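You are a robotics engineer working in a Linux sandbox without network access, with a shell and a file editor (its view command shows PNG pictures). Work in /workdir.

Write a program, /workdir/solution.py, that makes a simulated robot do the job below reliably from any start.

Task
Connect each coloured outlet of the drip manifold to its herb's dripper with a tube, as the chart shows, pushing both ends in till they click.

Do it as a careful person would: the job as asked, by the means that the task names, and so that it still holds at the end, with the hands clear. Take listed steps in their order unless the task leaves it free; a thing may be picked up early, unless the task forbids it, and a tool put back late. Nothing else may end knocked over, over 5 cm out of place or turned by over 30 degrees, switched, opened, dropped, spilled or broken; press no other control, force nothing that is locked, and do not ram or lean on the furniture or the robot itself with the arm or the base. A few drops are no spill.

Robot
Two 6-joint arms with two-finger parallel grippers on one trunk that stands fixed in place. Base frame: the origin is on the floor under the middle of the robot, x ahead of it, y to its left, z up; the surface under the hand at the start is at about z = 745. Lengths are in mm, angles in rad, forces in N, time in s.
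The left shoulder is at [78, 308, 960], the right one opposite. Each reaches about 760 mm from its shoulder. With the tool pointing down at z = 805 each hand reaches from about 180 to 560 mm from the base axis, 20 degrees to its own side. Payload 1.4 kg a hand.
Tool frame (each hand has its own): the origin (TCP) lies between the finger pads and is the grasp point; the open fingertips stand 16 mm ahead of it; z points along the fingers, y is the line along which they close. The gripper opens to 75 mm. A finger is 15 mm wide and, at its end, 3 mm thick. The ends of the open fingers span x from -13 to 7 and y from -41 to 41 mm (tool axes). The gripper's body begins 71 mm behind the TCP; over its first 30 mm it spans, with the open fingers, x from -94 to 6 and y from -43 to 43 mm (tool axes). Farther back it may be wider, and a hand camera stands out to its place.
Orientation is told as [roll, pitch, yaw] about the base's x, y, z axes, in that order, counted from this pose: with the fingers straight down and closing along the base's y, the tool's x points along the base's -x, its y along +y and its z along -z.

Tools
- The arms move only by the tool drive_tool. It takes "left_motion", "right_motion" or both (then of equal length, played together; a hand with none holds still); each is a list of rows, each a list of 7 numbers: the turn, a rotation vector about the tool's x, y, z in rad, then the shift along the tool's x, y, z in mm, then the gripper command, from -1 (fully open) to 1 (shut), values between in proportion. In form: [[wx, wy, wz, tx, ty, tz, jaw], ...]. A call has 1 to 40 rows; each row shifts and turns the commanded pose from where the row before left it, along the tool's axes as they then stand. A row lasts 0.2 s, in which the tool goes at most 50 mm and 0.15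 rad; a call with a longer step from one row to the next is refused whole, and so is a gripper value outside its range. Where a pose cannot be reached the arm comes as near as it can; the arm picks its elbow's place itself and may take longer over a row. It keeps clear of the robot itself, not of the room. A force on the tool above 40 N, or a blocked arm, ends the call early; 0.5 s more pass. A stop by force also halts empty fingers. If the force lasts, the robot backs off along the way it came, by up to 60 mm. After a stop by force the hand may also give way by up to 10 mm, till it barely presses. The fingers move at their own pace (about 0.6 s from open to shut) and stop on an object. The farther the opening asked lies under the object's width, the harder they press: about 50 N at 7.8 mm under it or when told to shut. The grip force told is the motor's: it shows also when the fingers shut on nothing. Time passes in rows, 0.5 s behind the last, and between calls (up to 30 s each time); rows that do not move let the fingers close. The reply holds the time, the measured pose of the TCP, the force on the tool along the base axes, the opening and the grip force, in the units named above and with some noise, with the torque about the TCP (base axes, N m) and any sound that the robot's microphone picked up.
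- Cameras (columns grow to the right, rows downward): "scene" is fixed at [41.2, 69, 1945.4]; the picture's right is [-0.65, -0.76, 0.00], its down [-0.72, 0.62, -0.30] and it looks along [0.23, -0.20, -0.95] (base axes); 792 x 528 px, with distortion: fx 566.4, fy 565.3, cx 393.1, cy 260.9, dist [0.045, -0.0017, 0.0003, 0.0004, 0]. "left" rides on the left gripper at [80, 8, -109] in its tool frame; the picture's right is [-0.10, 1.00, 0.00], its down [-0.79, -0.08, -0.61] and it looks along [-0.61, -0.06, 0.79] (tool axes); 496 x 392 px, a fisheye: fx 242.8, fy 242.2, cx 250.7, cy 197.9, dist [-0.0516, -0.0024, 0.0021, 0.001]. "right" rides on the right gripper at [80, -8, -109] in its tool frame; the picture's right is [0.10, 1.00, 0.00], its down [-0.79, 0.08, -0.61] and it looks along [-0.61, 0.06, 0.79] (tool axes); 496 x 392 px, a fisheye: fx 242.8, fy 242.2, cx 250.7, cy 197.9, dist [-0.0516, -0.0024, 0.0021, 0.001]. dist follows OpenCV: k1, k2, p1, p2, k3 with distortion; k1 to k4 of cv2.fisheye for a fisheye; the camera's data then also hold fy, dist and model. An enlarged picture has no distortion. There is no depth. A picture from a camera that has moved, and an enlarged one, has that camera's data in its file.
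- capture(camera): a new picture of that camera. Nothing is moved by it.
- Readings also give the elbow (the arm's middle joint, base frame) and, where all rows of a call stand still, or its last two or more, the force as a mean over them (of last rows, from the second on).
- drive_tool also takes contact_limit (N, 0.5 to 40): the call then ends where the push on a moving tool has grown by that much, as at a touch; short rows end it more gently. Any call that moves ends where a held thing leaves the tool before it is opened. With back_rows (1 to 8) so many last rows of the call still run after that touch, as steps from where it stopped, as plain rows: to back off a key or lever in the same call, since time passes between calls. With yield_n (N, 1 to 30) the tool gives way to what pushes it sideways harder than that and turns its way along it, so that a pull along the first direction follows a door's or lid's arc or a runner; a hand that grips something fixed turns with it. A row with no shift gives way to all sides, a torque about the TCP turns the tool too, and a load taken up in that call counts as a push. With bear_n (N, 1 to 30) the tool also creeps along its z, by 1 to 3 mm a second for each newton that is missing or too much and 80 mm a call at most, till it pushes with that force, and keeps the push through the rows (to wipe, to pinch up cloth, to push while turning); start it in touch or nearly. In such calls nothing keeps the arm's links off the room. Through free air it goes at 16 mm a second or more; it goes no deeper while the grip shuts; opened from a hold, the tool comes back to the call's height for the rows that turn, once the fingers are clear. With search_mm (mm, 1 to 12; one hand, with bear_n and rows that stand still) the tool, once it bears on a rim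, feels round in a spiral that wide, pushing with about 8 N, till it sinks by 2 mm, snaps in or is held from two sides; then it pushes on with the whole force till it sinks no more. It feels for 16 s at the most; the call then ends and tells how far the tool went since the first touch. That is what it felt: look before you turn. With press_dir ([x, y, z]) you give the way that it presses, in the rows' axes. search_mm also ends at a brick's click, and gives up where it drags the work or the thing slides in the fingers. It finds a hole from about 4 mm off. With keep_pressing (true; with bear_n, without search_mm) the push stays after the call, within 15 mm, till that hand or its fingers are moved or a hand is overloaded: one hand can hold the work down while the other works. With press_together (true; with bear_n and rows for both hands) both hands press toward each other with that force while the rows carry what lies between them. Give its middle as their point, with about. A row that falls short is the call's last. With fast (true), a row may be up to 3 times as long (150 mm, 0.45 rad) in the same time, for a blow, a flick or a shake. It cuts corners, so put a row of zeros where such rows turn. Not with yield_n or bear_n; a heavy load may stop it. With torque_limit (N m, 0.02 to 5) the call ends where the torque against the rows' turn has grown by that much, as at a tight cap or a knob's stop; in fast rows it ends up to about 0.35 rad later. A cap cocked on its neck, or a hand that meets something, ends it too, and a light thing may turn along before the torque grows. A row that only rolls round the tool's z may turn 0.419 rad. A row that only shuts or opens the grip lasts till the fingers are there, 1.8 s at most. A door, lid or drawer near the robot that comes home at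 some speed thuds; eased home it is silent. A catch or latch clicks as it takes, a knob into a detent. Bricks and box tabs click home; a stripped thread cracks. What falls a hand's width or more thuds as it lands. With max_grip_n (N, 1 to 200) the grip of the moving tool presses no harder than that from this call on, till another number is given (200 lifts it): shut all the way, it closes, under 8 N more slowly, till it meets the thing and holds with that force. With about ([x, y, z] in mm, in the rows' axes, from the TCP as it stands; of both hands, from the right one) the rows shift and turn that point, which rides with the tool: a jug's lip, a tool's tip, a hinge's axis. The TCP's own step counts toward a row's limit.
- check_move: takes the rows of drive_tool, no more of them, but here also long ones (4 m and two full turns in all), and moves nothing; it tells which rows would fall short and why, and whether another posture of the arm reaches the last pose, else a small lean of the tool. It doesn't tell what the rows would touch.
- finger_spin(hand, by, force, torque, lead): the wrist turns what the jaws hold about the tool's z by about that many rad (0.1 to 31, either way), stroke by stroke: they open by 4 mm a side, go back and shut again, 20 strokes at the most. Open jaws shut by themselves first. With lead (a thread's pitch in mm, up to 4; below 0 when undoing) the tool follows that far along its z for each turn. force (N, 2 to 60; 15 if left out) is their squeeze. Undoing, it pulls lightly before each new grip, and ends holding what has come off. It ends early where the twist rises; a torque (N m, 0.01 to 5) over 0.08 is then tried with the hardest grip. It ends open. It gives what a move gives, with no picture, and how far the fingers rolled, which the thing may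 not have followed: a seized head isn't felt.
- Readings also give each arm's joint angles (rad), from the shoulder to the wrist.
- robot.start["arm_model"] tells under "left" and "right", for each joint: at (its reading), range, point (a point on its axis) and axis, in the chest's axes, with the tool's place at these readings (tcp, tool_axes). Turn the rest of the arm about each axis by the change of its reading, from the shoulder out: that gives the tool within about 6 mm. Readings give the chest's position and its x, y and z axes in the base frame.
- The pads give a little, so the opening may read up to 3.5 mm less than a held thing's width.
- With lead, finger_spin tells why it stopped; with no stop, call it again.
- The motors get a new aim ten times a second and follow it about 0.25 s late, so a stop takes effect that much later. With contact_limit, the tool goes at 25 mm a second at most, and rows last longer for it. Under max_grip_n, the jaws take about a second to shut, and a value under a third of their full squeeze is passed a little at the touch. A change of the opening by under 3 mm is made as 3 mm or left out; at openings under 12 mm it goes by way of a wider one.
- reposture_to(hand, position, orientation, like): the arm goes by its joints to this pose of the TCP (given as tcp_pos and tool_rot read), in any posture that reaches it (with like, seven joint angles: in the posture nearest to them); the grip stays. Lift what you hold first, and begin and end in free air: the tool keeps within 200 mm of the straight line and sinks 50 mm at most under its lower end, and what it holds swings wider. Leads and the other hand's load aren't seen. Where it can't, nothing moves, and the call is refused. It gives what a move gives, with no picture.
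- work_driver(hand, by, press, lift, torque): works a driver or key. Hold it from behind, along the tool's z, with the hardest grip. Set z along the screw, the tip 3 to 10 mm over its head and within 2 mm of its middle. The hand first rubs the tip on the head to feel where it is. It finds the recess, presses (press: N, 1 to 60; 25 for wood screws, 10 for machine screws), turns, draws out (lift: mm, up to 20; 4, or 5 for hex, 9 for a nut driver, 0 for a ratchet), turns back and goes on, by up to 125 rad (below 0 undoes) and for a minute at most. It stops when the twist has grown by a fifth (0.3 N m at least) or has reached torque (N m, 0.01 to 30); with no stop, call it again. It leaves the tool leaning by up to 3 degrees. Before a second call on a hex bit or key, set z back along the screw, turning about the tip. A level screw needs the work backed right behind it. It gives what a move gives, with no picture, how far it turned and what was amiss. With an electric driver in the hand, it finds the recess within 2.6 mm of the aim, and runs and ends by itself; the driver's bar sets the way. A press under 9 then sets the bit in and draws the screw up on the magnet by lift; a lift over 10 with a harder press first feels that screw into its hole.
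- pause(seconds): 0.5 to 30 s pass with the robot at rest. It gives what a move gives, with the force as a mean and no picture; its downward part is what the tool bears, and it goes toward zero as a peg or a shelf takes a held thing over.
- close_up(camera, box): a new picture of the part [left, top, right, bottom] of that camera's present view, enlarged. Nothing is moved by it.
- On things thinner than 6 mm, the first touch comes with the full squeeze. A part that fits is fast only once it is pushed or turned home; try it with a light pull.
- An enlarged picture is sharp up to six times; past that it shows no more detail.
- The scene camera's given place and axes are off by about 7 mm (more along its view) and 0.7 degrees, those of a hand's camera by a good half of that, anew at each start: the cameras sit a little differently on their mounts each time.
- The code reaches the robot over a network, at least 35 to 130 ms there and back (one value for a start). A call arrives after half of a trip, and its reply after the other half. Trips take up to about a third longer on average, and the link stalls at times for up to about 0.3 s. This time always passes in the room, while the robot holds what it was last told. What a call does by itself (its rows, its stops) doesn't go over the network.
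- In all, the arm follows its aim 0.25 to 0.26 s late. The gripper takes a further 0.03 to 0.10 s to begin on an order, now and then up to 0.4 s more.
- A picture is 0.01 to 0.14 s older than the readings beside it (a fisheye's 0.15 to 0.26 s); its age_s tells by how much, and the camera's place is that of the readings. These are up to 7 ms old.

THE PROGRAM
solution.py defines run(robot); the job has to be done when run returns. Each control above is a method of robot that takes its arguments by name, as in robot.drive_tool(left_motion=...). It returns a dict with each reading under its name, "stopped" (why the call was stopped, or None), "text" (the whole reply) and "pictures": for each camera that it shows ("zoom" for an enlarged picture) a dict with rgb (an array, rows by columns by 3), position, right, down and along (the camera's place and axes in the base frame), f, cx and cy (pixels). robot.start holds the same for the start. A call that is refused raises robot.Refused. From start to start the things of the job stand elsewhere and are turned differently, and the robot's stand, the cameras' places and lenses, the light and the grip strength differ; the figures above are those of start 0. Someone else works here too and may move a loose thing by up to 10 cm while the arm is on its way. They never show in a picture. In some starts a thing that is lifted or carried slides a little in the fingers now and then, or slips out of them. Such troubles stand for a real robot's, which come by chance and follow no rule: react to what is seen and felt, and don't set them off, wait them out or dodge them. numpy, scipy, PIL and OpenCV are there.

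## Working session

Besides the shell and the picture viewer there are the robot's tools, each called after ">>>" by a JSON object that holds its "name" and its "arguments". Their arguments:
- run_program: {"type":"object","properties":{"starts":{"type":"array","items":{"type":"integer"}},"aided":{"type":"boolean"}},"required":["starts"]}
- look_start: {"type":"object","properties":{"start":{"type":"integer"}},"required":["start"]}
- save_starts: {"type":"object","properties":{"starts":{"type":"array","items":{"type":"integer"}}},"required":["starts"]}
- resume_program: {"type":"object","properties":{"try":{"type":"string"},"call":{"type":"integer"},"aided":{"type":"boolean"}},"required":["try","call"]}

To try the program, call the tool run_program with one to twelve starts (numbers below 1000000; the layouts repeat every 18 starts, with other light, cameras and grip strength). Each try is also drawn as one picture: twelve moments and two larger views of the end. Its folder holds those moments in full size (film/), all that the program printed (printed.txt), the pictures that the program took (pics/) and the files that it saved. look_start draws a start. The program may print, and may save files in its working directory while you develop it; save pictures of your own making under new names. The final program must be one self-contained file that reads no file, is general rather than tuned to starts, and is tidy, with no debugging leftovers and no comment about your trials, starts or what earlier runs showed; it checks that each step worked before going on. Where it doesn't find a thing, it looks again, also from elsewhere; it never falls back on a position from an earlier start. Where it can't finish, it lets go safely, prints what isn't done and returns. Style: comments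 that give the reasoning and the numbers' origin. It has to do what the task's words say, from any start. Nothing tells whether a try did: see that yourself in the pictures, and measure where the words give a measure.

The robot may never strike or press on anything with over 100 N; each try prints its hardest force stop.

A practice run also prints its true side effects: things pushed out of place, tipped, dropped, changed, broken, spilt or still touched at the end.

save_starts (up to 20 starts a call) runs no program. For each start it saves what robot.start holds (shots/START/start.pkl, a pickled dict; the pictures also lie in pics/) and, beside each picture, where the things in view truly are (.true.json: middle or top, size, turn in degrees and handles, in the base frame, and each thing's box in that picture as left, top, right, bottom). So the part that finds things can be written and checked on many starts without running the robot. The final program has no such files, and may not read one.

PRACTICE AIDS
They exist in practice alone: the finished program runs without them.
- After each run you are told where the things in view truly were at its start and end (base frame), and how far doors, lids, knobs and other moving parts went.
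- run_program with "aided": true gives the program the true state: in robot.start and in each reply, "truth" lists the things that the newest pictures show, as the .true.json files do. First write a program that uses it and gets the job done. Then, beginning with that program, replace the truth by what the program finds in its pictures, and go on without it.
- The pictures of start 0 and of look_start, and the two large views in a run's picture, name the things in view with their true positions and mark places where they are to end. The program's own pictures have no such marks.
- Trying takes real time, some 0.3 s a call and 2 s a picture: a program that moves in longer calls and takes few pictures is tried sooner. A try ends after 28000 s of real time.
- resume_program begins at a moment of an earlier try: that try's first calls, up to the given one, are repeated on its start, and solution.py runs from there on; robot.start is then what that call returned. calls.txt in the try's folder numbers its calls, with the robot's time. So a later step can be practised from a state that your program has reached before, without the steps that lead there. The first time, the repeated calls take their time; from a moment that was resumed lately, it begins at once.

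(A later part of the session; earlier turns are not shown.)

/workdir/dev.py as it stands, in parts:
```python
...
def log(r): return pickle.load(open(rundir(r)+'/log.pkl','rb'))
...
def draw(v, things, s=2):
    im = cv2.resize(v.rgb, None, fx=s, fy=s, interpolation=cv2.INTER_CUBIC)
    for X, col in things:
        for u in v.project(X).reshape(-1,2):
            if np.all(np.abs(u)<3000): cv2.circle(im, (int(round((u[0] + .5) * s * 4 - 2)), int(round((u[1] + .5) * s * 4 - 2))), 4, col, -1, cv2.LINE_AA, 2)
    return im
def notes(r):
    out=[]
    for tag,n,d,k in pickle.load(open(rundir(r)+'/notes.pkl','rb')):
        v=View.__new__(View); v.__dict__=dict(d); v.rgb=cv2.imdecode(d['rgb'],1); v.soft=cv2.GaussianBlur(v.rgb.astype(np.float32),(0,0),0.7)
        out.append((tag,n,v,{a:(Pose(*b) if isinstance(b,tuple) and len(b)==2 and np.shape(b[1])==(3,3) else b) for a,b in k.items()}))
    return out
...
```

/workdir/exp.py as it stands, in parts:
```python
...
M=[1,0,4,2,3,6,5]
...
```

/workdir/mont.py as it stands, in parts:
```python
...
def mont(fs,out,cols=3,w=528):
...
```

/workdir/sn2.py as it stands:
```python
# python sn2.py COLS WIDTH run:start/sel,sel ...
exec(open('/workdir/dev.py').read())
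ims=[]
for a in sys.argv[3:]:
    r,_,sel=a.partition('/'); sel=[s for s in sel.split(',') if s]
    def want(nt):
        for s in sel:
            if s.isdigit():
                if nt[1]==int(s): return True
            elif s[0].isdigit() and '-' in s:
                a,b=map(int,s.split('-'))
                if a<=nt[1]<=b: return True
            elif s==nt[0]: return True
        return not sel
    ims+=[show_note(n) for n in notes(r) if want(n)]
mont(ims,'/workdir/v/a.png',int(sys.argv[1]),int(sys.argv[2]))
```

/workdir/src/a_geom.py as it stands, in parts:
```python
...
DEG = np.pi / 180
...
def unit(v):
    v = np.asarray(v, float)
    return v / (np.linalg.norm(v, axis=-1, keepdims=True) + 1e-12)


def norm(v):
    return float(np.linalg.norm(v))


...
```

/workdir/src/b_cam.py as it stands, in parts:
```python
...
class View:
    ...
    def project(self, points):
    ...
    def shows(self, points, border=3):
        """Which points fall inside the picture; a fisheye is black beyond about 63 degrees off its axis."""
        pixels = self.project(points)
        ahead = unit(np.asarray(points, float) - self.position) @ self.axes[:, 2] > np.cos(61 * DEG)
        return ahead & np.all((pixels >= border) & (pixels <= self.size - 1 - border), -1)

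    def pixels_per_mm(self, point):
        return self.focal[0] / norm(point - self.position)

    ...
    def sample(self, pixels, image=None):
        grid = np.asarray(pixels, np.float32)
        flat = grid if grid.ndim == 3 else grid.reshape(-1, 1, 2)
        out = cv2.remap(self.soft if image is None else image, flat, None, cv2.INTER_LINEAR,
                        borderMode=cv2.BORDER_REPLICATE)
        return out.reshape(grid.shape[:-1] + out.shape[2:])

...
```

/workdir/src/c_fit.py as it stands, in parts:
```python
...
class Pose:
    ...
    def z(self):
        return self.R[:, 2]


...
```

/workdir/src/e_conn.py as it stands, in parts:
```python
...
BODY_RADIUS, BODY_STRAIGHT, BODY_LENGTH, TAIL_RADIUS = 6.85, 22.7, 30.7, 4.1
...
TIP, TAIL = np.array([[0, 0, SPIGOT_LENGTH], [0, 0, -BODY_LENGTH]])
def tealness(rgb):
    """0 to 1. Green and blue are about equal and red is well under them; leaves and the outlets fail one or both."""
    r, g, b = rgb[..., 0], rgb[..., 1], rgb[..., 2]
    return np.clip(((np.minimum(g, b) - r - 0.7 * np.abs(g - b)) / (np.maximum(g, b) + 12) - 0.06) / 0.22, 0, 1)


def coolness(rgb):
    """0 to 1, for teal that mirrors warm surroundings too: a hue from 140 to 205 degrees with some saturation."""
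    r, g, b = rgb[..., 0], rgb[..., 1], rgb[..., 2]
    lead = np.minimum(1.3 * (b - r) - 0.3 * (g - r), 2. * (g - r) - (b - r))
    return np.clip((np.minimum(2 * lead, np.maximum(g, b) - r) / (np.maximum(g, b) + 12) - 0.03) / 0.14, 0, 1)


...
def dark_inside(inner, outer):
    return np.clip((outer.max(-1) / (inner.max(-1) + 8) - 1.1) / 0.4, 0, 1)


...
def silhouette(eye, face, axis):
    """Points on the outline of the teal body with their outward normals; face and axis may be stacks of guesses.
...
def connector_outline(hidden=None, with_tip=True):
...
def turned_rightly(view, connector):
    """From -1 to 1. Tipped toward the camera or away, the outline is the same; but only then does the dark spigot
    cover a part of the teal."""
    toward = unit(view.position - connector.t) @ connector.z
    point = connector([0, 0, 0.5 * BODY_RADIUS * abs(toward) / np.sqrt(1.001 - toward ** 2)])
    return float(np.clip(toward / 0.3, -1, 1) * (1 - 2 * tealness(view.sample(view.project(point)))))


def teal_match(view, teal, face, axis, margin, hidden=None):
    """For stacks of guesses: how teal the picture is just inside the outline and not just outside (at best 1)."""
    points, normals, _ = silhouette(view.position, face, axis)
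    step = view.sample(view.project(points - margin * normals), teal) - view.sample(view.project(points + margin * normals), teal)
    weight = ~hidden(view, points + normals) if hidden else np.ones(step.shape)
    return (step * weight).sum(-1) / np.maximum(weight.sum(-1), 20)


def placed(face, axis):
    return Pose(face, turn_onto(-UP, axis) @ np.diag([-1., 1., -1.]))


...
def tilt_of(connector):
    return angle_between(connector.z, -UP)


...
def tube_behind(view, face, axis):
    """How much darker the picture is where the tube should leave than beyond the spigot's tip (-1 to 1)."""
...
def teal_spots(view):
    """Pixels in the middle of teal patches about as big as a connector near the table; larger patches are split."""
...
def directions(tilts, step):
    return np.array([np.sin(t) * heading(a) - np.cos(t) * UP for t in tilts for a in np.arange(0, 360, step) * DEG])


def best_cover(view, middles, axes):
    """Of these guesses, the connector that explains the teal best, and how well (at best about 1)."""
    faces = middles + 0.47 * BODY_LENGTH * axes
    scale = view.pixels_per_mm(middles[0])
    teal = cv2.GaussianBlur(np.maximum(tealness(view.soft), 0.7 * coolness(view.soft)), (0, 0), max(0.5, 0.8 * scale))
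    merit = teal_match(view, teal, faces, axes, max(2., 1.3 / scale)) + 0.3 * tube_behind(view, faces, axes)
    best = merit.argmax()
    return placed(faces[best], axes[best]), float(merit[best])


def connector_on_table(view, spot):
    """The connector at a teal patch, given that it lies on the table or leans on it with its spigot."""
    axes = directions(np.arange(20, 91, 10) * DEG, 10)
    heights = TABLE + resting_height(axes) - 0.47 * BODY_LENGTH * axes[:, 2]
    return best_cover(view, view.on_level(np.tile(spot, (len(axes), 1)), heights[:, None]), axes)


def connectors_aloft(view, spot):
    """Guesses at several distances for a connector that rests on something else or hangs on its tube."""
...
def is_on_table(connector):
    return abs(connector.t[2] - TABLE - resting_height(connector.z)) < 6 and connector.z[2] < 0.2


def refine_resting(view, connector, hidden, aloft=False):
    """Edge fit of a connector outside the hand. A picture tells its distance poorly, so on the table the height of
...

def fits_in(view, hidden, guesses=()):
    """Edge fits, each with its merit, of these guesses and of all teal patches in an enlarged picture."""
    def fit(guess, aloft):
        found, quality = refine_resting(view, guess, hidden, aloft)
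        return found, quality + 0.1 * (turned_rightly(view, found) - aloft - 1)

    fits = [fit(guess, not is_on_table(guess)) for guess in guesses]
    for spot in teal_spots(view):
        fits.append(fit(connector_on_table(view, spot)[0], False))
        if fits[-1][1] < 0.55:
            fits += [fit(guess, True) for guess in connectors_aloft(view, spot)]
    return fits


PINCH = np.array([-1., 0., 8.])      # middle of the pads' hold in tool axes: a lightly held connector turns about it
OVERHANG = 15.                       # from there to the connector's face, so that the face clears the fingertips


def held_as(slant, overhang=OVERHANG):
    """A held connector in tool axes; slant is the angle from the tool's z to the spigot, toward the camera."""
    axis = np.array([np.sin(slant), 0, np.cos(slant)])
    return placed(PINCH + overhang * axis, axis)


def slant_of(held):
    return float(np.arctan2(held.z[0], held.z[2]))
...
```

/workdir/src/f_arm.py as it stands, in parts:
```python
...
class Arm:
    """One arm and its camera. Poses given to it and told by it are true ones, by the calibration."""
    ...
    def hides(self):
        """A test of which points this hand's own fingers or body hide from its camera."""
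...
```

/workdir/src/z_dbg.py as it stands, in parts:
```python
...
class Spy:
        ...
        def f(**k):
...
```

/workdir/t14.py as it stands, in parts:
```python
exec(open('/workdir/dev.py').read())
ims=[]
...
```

View /workdir/v/a.png

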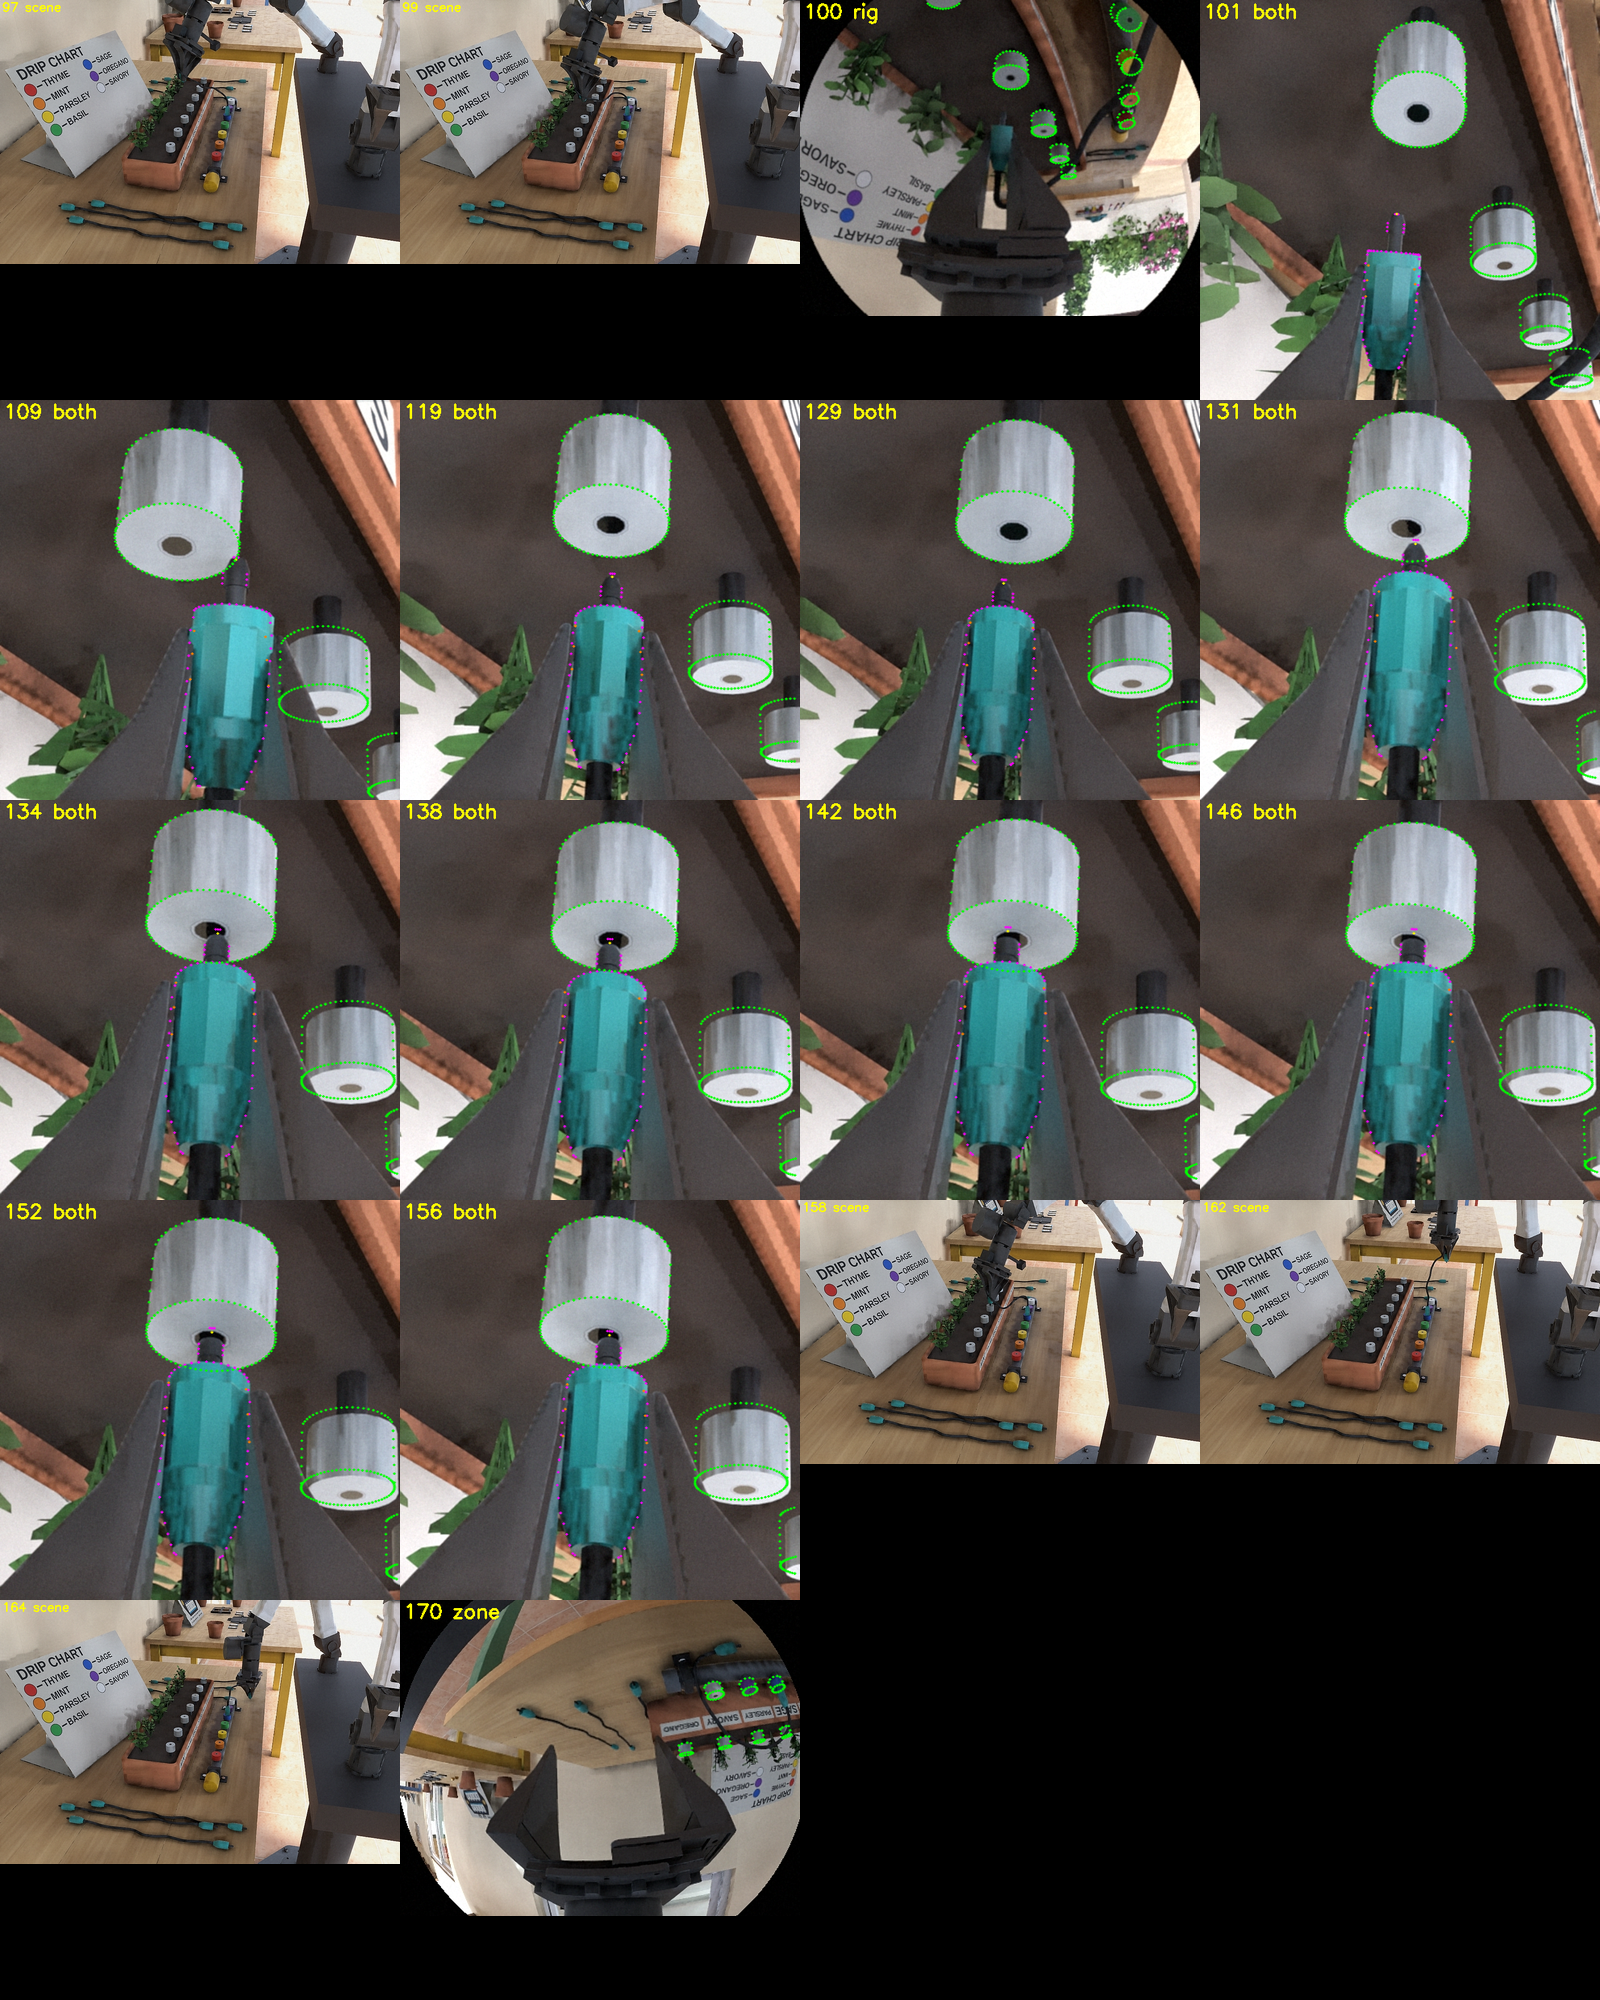

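```bash
cd /workdir; python - <<'E'
import re
p='src/e_conn.py'; s=open(p).read()
old=s[s.index("def best_cover(view"):s.index("def connector_on_table")]
new='''def cover_of(view, faces, axes, hidden=None):
    """For stacks of guesses: how well each explains the teal and the dark tube behind it (at best about 1)."""
    scale = view.pixels_per_mm(faces[0])
    teal = cv2.GaussianBlur(np.maximum(tealness(view.soft), 0.7 * coolness(view.soft)), (0, 0), max(0.5, 0.8 * scale))
    return teal_match(view, teal, faces, axes, max(2., 1.3 / scale), hidden) + 0.3 * tube_behind(view, faces, axes)


def best_cover(view, middles, axes):
    faces = middles + 0.47 * BODY_LENGTH * axes
    merit = cover_of(view, faces, axes)
    best = merit.argmax()
    return placed(faces[best], axes[best]), float(merit[best])


def overlap(view, a, b):
    """The share of the smaller of two connectors' outlines that lies within the other's."""
    hulls = [cv2.convexHull(view.project(silhouette(view.position, c.t, c.z)[0]).astype(np.float32)) for c in (a, b)]
    return cv2.intersectConvexConvex(*hulls)[0] / (min(map(cv2.contourArea, hulls)) + 1e-6)


'''
s=s.replace(old,new)
old=s[s.index("def fits_in(view"):s.index("PINCH = np.array")]
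new='''def fits_in(view, hidden, guesses=()):
    """Edge fits, each with its merit, of these guesses and of all teal patches in an enlarged picture."""
    def fit(guess, aloft):
        found, quality = refine_resting(view, guess, hidden, aloft)
        cover = cover_of(view, found.t[None], found.z[None], hidden)[0]
        return found, (quality + cover) / 2 + 0.1 * (turned_rightly(view, found) - aloft - 1)

    fits = [fit(guess, not is_on_table(guess)) for guess in guesses]
    for spot in teal_spots(view):
        fits.append(fit(connector_on_table(view, spot)[0], False))
        if fits[-1][1] < 0.55:
            fits += [fit(guess, True) for guess in connectors_aloft(view, spot)]
    return fits


def distinct(view, fits, known=()):
    """The best of these fits that cover neither one another nor the known connectors."""
    found = []
    for connector, _ in sorted(fits, key=lambda fit: -fit[1]):
        if all(overlap(view, connector, other) < 0.4 for other in [*known, *found]):
            found.append(connector)
    return found


'''
s=s.replace(old,new)
open(p,'w').write(s)
E
cat > t15.py <<'E'
# detection check on zoom/rest notes: python t15.py run:start ...
exec(open('/workdir/dev.py').read())
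ims=[]
for r in sys.argv[2:]:
    for tag,n,v,k in notes(r):
        if tag not in sys.argv[1].split(','): continue
        hid=None
        if 'tool' in k:
            a=Arm.__new__(Arm); a.width=k['w']; Arm.pose=k['tool']; hid=a.hides()
        t=time.time(); fits=fits_in(v,hid); M={id(c):m for c,m in fits}
        F=distinct(v,[f for f in fits if f[1]>0.2])
        th=[]
        for c in F: th+=[(g[0][g[2]>0],(255,0,255) if M[id(c)]>0.4 else (255,0,0)) for g in connector_outline()(v,c)]
        im=draw(v,th,1); cv2.putText(im,f'{r} {n} '+' '.join(f'{M[id(c)]:.2f}/{tilt_of(c)/DEG:.0f}/{c.t[2]-745:.0f}' for c in F),(4,26),0,0.85,(255,255,0),2); ims.append(im)
print(len(ims))
mont(ims[:48],'/workdir/v/a.png',8,240)
E
python t15.py zoom 27:2
```

```text
35
```

View /workdir/v/a.png

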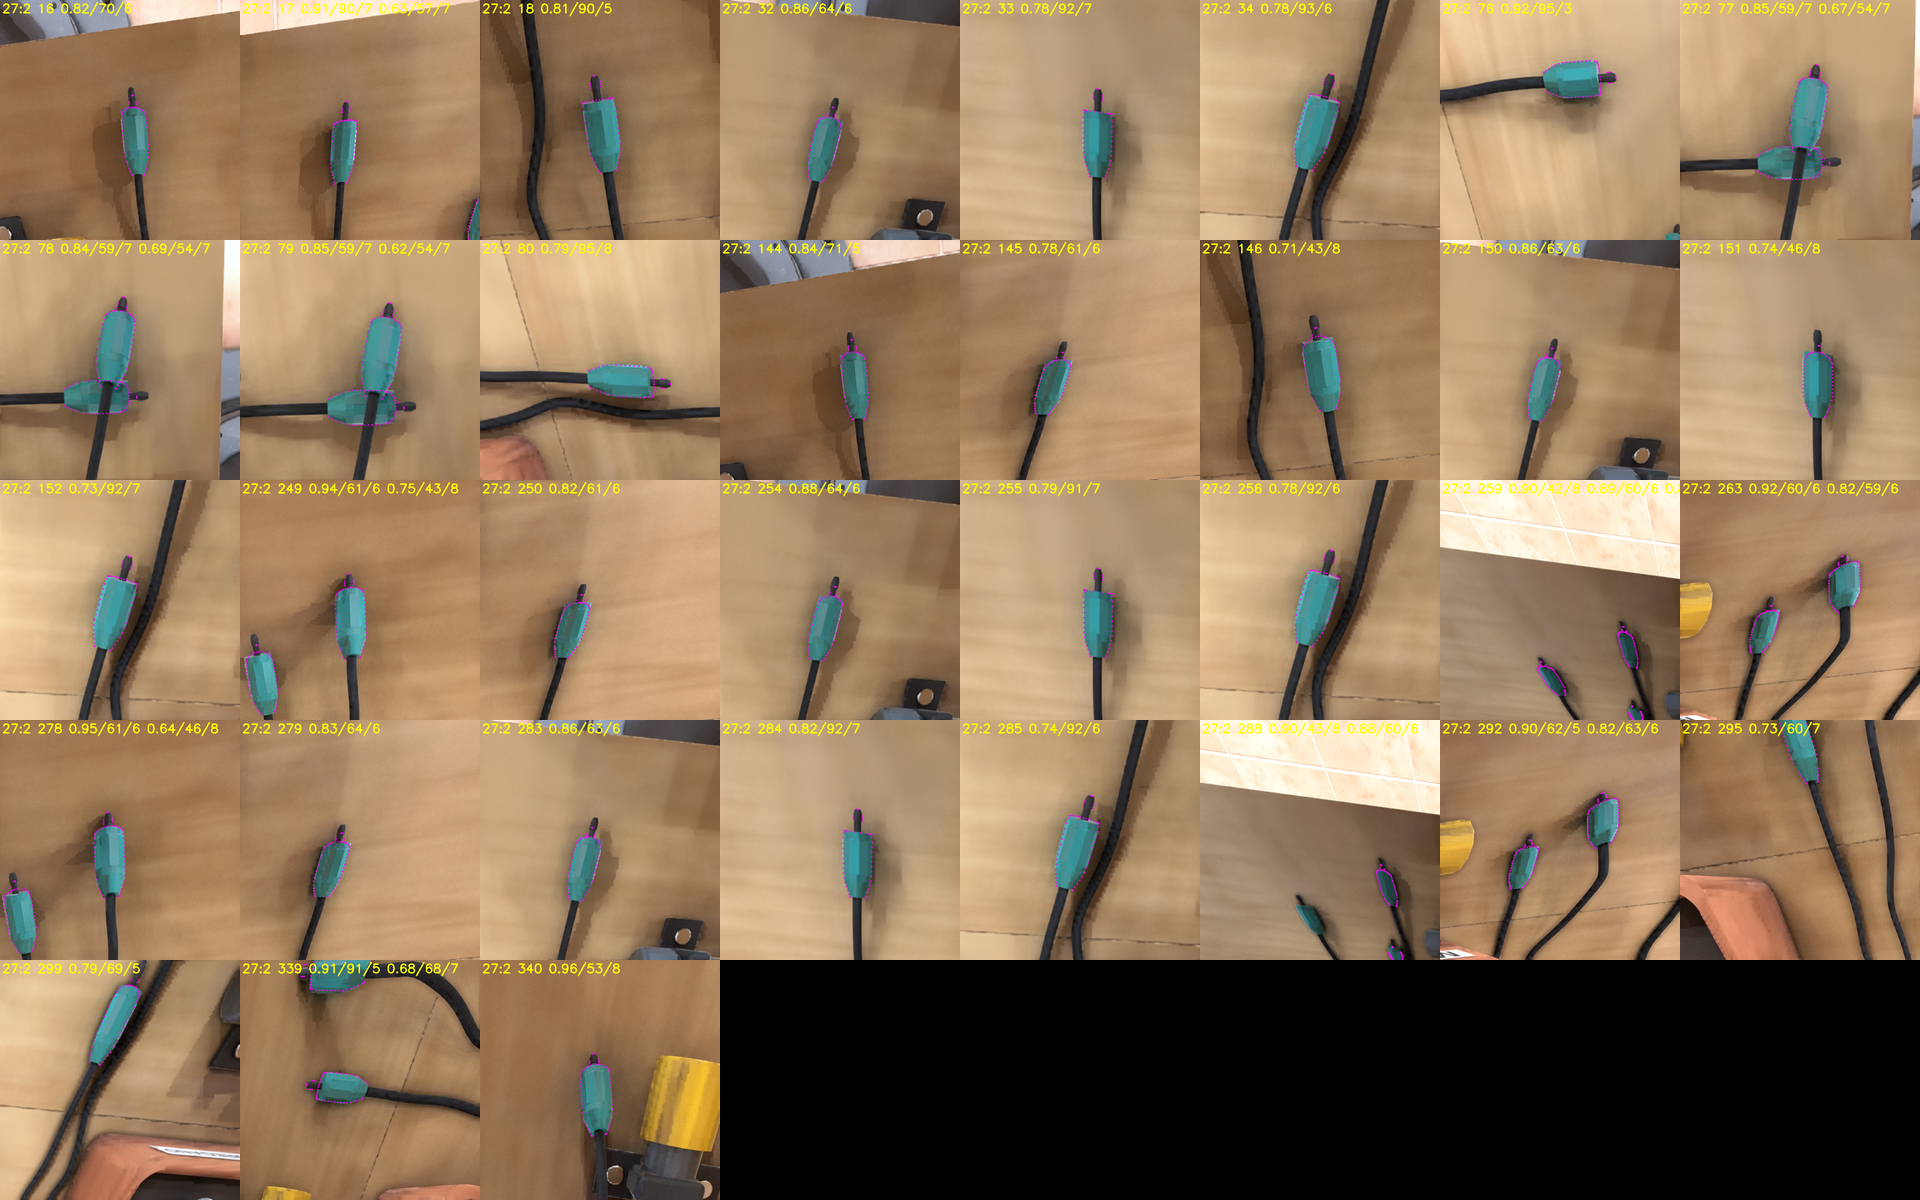

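```bash
cd /workdir; python - <<'E'
p='src/e_conn.py'; s=open(p).read()
s=s.replace('''def connector_on_table(view, spot):
    """The connector at a teal patch, given that it lies on the table or leans on it with its spigot."""
    axes = directions(np.arange(20, 91, 10) * DEG, 10)
''','''def connector_on_table(view, spot, tilts=range(20, 91, 10)):
    """The connector at a teal patch, given that it lies on the table or leans on it with its spigot."""
    axes = directions(np.array(tilts) * DEG, 10)
''')
s=s.replace('''        fits.append(fit(connector_on_table(view, spot)[0], False))
        if fits[-1][1] < 0.55:
''','''        fits += [fit(connector_on_table(view, spot, tilts)[0], False) for tilts in ([90], [50, 60, 70], [20, 30, 40])]
        if max(merit for _, merit in fits[-3:]) < 0.6:
''')
open(p,'w').write(s)
E
cat > t16.py <<'E'
# detection vs truth: python t16.py tags run:start ...
exec(open('/workdir/dev.py').read())
from multiprocessing import Pool
def one(r):
    out=[]; L=log(r)
    for tag,n,v,k in notes(r):
        if tag not in sys.argv[1].split(','): continue
        hid=None
        if 'tool' in k:
            a=Arm.__new__(Arm); a.width=k['w']; Arm.pose=k['tool']; hid=a.hides()
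        T=[t for t in L[n][2].get('truth',[]) if 'conn' in t['name']]
        if not T: continue
        t0=time.time(); fits=fits_in(v,hid); M={id(c):m for c,m in fits}; dt=time.time()-t0
        for c in distinct(v,[f for f in fits if f[1]>0.35]):
            if not v.shows(c([TIP,TAIL])).all(): continue
            t=min(T,key=lambda t:norm(np.array(t['centre'])-c([0,0,-10])))
            d=c([0,0,-10])-t['centre']; tt=t.get('tilt',0)
            alt=sorted([(round(m,2),round(tilt_of(o)/DEG)) for o,m in fits if overlap(v,o,c)>0.5 and abs(tilt_of(o)-tilt_of(c))>0.15],reverse=True)[:2]
            out.append((r,n,tag,round(M[id(c)],2),round(tilt_of(c)/DEG),tt,d.round(),alt,round(dt,2)))
    return out
with Pool(2) as P: R=sum(P.map(one,sys.argv[2:]),[])
bad=[x for x in R if abs(x[4]-x[5])>9 or norm(x[6])>18]
for x in bad: print(*x)
print(len(R),'bad',len(bad),'merit',np.percentile([x[3] for x in R],[0,10,50]),'time',np.mean([x[-1] for x in R]))
E
python t16.py zoom,rest 27:2 27:6 23:6 24:2 2>&1 | tail -30
```

```text
27:2 76 zoom 0.81 89 59 [ 42. -91.  -7.] [(np.float64(0.75), 45), (np.float64(0.72), 45)] 0.33
27:2 82 rest 0.51 50 59 [ -6. -14.  32.] [(np.float64(0.53), 23), (np.float64(0.52), 23)] 0.56
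27:2 144 zoom 0.9 90 90 [-18.   3.  -1.] [(np.float64(0.84), 71), (np.float64(0.83), 69)] 0.26
27:2 145 zoom 0.83 60 90 [-46. 167.   6.] [(np.float64(0.79), 51), (np.float64(0.74), 91)] 0.33
27:2 146 zoom 0.85 90 90 [-18.   4.  -4.] [(np.float64(0.71), 43)] 0.06
27:2 151 zoom 0.79 92 90 [-40. -93.  -0.] [(np.float64(0.74), 46), (np.float64(0.71), 46)] 0.33
27:2 160 rest 0.75 41 90 [-18.   3.   9.] [(np.float64(0.6), 109)] 0.06
27:2 249 zoom 0.94 61 62 [-19.   5.  -1.] [(np.float64(0.57), 90)] 0.11
27:2 249 zoom 0.77 91 90 [-18.   6.  -1.] [(np.float64(0.75), 43)] 0.11
27:2 250 zoom 0.82 61 62 [-24. 122.  -0.] [(np.float64(0.77), 91), (np.float64(0.72), 51)] 0.31
27:2 255 zoom 0.79 91 90 [-41. -93.  -1.] [(np.float64(0.74), 44), (np.float64(0.74), 43)] 0.34
27:2 259 zoom 0.89 60 90 [-3.  7.  4.] [(np.float64(0.77), 89), (np.float64(0.77), 46)] 0.92
27:2 259 zoom 0.89 64 90 [-38. -86.   3.] [(np.float64(0.78), 53), (np.float64(0.72), 49)] 0.92
27:2 263 zoom 0.92 60 62 [-18.   3.  -0.] [(np.float64(0.8), 50), (np.float64(0.79), 49)] 0.53
27:2 263 zoom 0.82 59 90 [-15.   1.   4.] [(np.float64(0.73), 91), (np.float64(0.72), 91)] 0.53
27:2 278 zoom 0.95 61 62 [-19.   5.  -0.] [(np.float64(0.55), 90)] 0.11
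27:2 278 zoom 0.77 92 90 [-18.   6.  -1.] [(np.float64(0.71), 43), (np.float64(0.64), 46)] 0.11
27:2 279 zoom 0.84 59 62 [-23. 120.   2.] [(np.float64(0.75), 90), (np.float64(0.63), 92)] 0.25
27:2 284 zoom 0.82 92 90 [-40. -93.  -1.] [(np.float64(0.75), 49), (np.float64(0.73), 42)] 0.34
27:2 288 zoom 0.89 59 90 [-2.  7.  6.] [(np.float64(0.83), 48), (np.float64(0.78), 47)] 0.63
27:2 292 zoom 0.9 62 62 [-18.   5.  -1.] [(np.float64(0.8), 50), (np.float64(0.76), 47)] 0.61
27:2 292 zoom 0.82 63 90 [-16.   2.   3.] [(np.float64(0.79), 91), (np.float64(0.79), 90)] 0.61
27:2 339 zoom 0.93 92 90 [-17.   7.  -1.] [(np.float64(0.68), 37), (np.float64(0.67), 62)] 0.65
27:2 339 zoom 0.77 61 62 [-18.   5.   2.] [(np.float64(0.66), 45), (np.float64(0.6), 37)] 0.65
27:6 16 zoom 0.94 91 90 [12. 60. -1.] [(np.float64(0.85), 61), (np.float64(0.82), 64)] 1.0
27:6 16 zoom 0.73 20 90 [-9.  5. 12.] [(np.float64(0.41), 90)] 1.0
27:6 31 zoom 0.95 91 90 [-54. -90.  -4.] [(np.float64(0.89), 63), (np.float64(0.88), 64)] 0.33
27:6 83 zoom 0.81 72 90 [ 2. -1.  3.] [(np.float64(0.75), 90), (np.float64(0.59), 33)] 0.52
27:6 208 zoom 0.76 72 90 [-9.  0.  2.] [(np.float64(0.75), 89), (np.float64(0.45), 25)] 0.06
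99 bad 33 merit [0.51 0.73 0.85] time 0.28111111111111114
```

```bash
cd /workdir; python - <<'E'
p='src/e_conn.py'; s=open(p).read()
s=s.replace('''def teal_match(view''','''def tip_fits(view, connector):
    """From 0 to 1: the dark spigot ends where it should. Its length tells the tilt better than the body does."""
    ray = unit(connector.t - view.position)
    ahead = unit(connector.z - (connector.z @ ray) * ray)
    return float(dark_inside(*view.sample(view.project(connector(TIP) + np.outer([-1., 2.], ahead)))))


def teal_match(view''')
s=s.replace("return found, (quality + cover) / 2 + 0.1 * (turned_rightly(view, found) - aloft - 1)",
"return found, (quality + cover) / 2 + 0.1 * (turned_rightly(view, found) - aloft) + 0.15 * (tip_fits(view, found) - 1)")
open(p,'w').write(s)
E
sed -i 's/ or norm(x\[6\])>18\]/ if norm(x[6])<30]/; s/out.append((r,n,tag,round(M\[id(c)\],2)/out.append((r,n,tag,round(float(M[id(c)]),2)/; s/(round(m,2),round(tilt_of(o)/(round(float(m),2),round(tilt_of(o)/' t16.py
python t16.py zoom,rest 27:2 27:6 23:6 24:2 2>&1 | tail -30; python sn2.py 4 400 27:2/82,160,259,263 27:6/16,83,208
```

```text
27:2 42 rest 0.71 102 90 [-20.   3.  -2.] [(0.56, 14), (0.37, 41)] 0.06
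27:2 160 rest 0.7 41 90 [-18.   3.   9.] [(0.58, 109)] 0.06
27:2 263 zoom 0.86 59 90 [-15.   1.   4.] [(0.83, 91), (0.82, 91)] 0.68
27:2 288 zoom 0.84 59 90 [-2.  7.  6.] [(0.78, 48), (0.73, 47)] 0.72
27:6 16 zoom 0.68 20 90 [-9.  5. 12.] [(0.36, 90)] 0.9
99 bad 5 merit [0.46 0.81 0.94] time 0.29474747474747476
```

View /workdir/v/a.png

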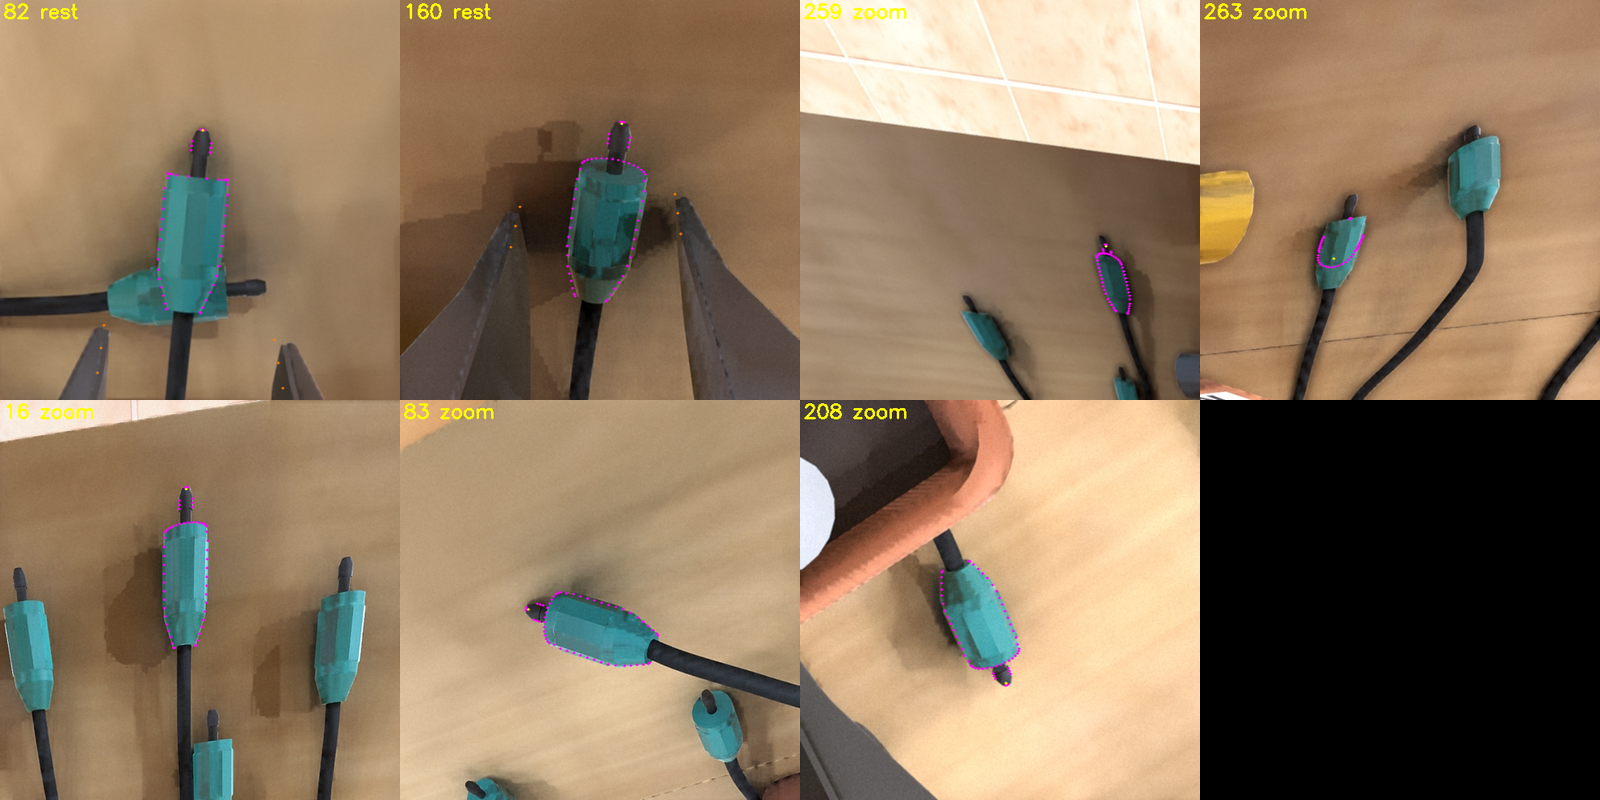

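```bash
cd /workdir; python - <<'E'
exec(open('dev.py').read())
L=log('27:6')
for n in list(range(91,100))+list(range(156,171)):
    name,k,r=L[n]
    T=[(t['centre'],t.get('yaw'),t.get('tilt')) for t in r.get('truth',[]) if 'conn' in t['name'] and abs(t['centre'][0]-400)<110 and -255<t['centre'][1]<100]
    print(n,name,r.get('right_tcp_pos'),np.round(np.array(r.get('right_joint angles',[0]))/DEG),r.get('right_gripper_width'),r.get('right_wrist_force'),T if name!='drive_tool' else '')
E
python sn2.py 3 530 27:6/158,162,164
```

```text
91 drive_tool [322.0, -234.9, 765.3] [ 20.  22.   0. 133.  22.  87. -62.] 34.4 [-0.2, 0.5, 0.3] 
92 close_up None [0.] None None [([380.0, -6.0, 807.0], 179.0, 1), ([323.0, -244.0, 757.0], 159.0, 57), ([396.0, -226.0, 752.0], -94.0, 90)]
93 drive_tool [321.2, -235.1, 764.3] [ 20.  22.   0. 133.  22.  87. -62.] 12.9 [-0.9, 0.7, 0.3] 
94 drive_tool [322.4, -235.3, 801.2] [ 20.  16.   0. 130.  31.  87. -62.] 12.9 [0.0, -0.9, -0.8] 
95 close_up None [0.] None None [([380.0, -6.0, 807.0], 179.0, 1), ([321.0, -243.0, 793.0], 160.0, 57), ([396.0, -226.0, 752.0], -94.0, 90)]
96 drive_tool [500.9, 75.1, 952.6] [ 39.  51.   0.  43.  51.  80. -19.] 12.9 [-1.9, -1.7, -0.6] 
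97 close_up None [0.] None None [([380.0, -6.0, 807.0], 179.0, 1), ([502.0, 69.0, 936.0], 132.0, 26), ([396.0, -226.0, 752.0], -94.0, 90)]
98 drive_tool [501.5, 79.4, 894.0] [ 39.  57.   0.  42.  50.  80. -19.] 12.9 [-4.8, -5.3, -1.1] 
99 close_up None [0.] None None [([380.0, -6.0, 807.0], 179.0, 1), ([502.0, 73.0, 879.0], 132.0, 30), ([396.0, -226.0, 752.0], -94.0, 90)]
156 close_up None [0.] None None [([380.0, -6.0, 807.0], -178.0, 1), ([484.0, 51.0, 865.0], 139.0, 4), ([396.0, -226.0, 752.0], -94.0, 90)]
157 drive_tool [480.2, 51.8, 881.1] [ 38.  44.   0.  69.  34.  79. -19.] 12.9 [0.4, -0.1, -1.2] 
158 close_up None [0.] None None [([380.0, -6.0, 807.0], -178.0, 1), ([484.0, 51.0, 864.0], 139.0, 4), ([396.0, -226.0, 752.0], -94.0, 90)]
159 drive_tool [480.2, 51.8, 881.1] [ 38.  44.   0.  69.  34.  79. -19.] 12.9 [-0.1, 0.1, -0.6] 
160 drive_tool [479.7, 51.3, 905.7] [ 38.  44.   0.  65.  39.  79. -19.] 12.9 [0.0, -0.5, -1.0] 
161 drive_tool [342.5, -145.0, 946.8] [ 33.  14.   0.  95.  67.  87. -49.] 12.9 [-0.9, -0.7, -0.5] 
162 close_up None [0.] None None [([380.0, -6.0, 807.0], -178.0, 1), ([342.0, -149.0, 935.0], 162.0, 26), ([396.0, -226.0, 752.0], -94.0, 90)]
163 drive_tool [322.3, -233.8, 777.3] [ 20.  20.   0. 132.  25.  87. -62.] 12.9 [-0.1, 0.8, 1.1] 
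164 close_up None [0.] None None [([380.0, -6.0, 807.0], -179.0, 1), ([322.0, -237.0, 766.0], 162.0, 26), ([396.0, -226.0, 752.0], -94.0, 90)]
165 drive_tool [321.5, -234.2, 777.0] [ 20.  20.   0. 132.  25.  87. -62.] 25.9 [0.2, 0.8, 0.4] 
166 drive_tool [321.4, -233.9, 836.4] [ 20.  10.   0. 127.  40.  87. -62.] 25.9 [0.4, 0.0, -0.4] 
167 drive_tool [87.4, -503.4, 1050.5] [-83. -14.   0. 100.  81.  89.  -2.] 25.9 [0.0, -1.7, 0.5] 
168 drive_tool [87.3, -503.3, 1050.4] [-83. -14.   0. 100.  81.  89.  -2.] 25.9 [0.0, -1.3, 0.1] 
169 drive_tool [87.3, -503.2, 1050.4] [-83. -14.   0. 100.  81.  89.  -2.] 25.9 [0.6, -0.3, 0.6] 
170 capture None [0.] None None [([380.0, -6.0, 807.0], -179.0, 1), ([340.0, -84.0, 752.0], -169.0, 89), ([396.0, -226.0, 752.0], -94.0, 90)]
```

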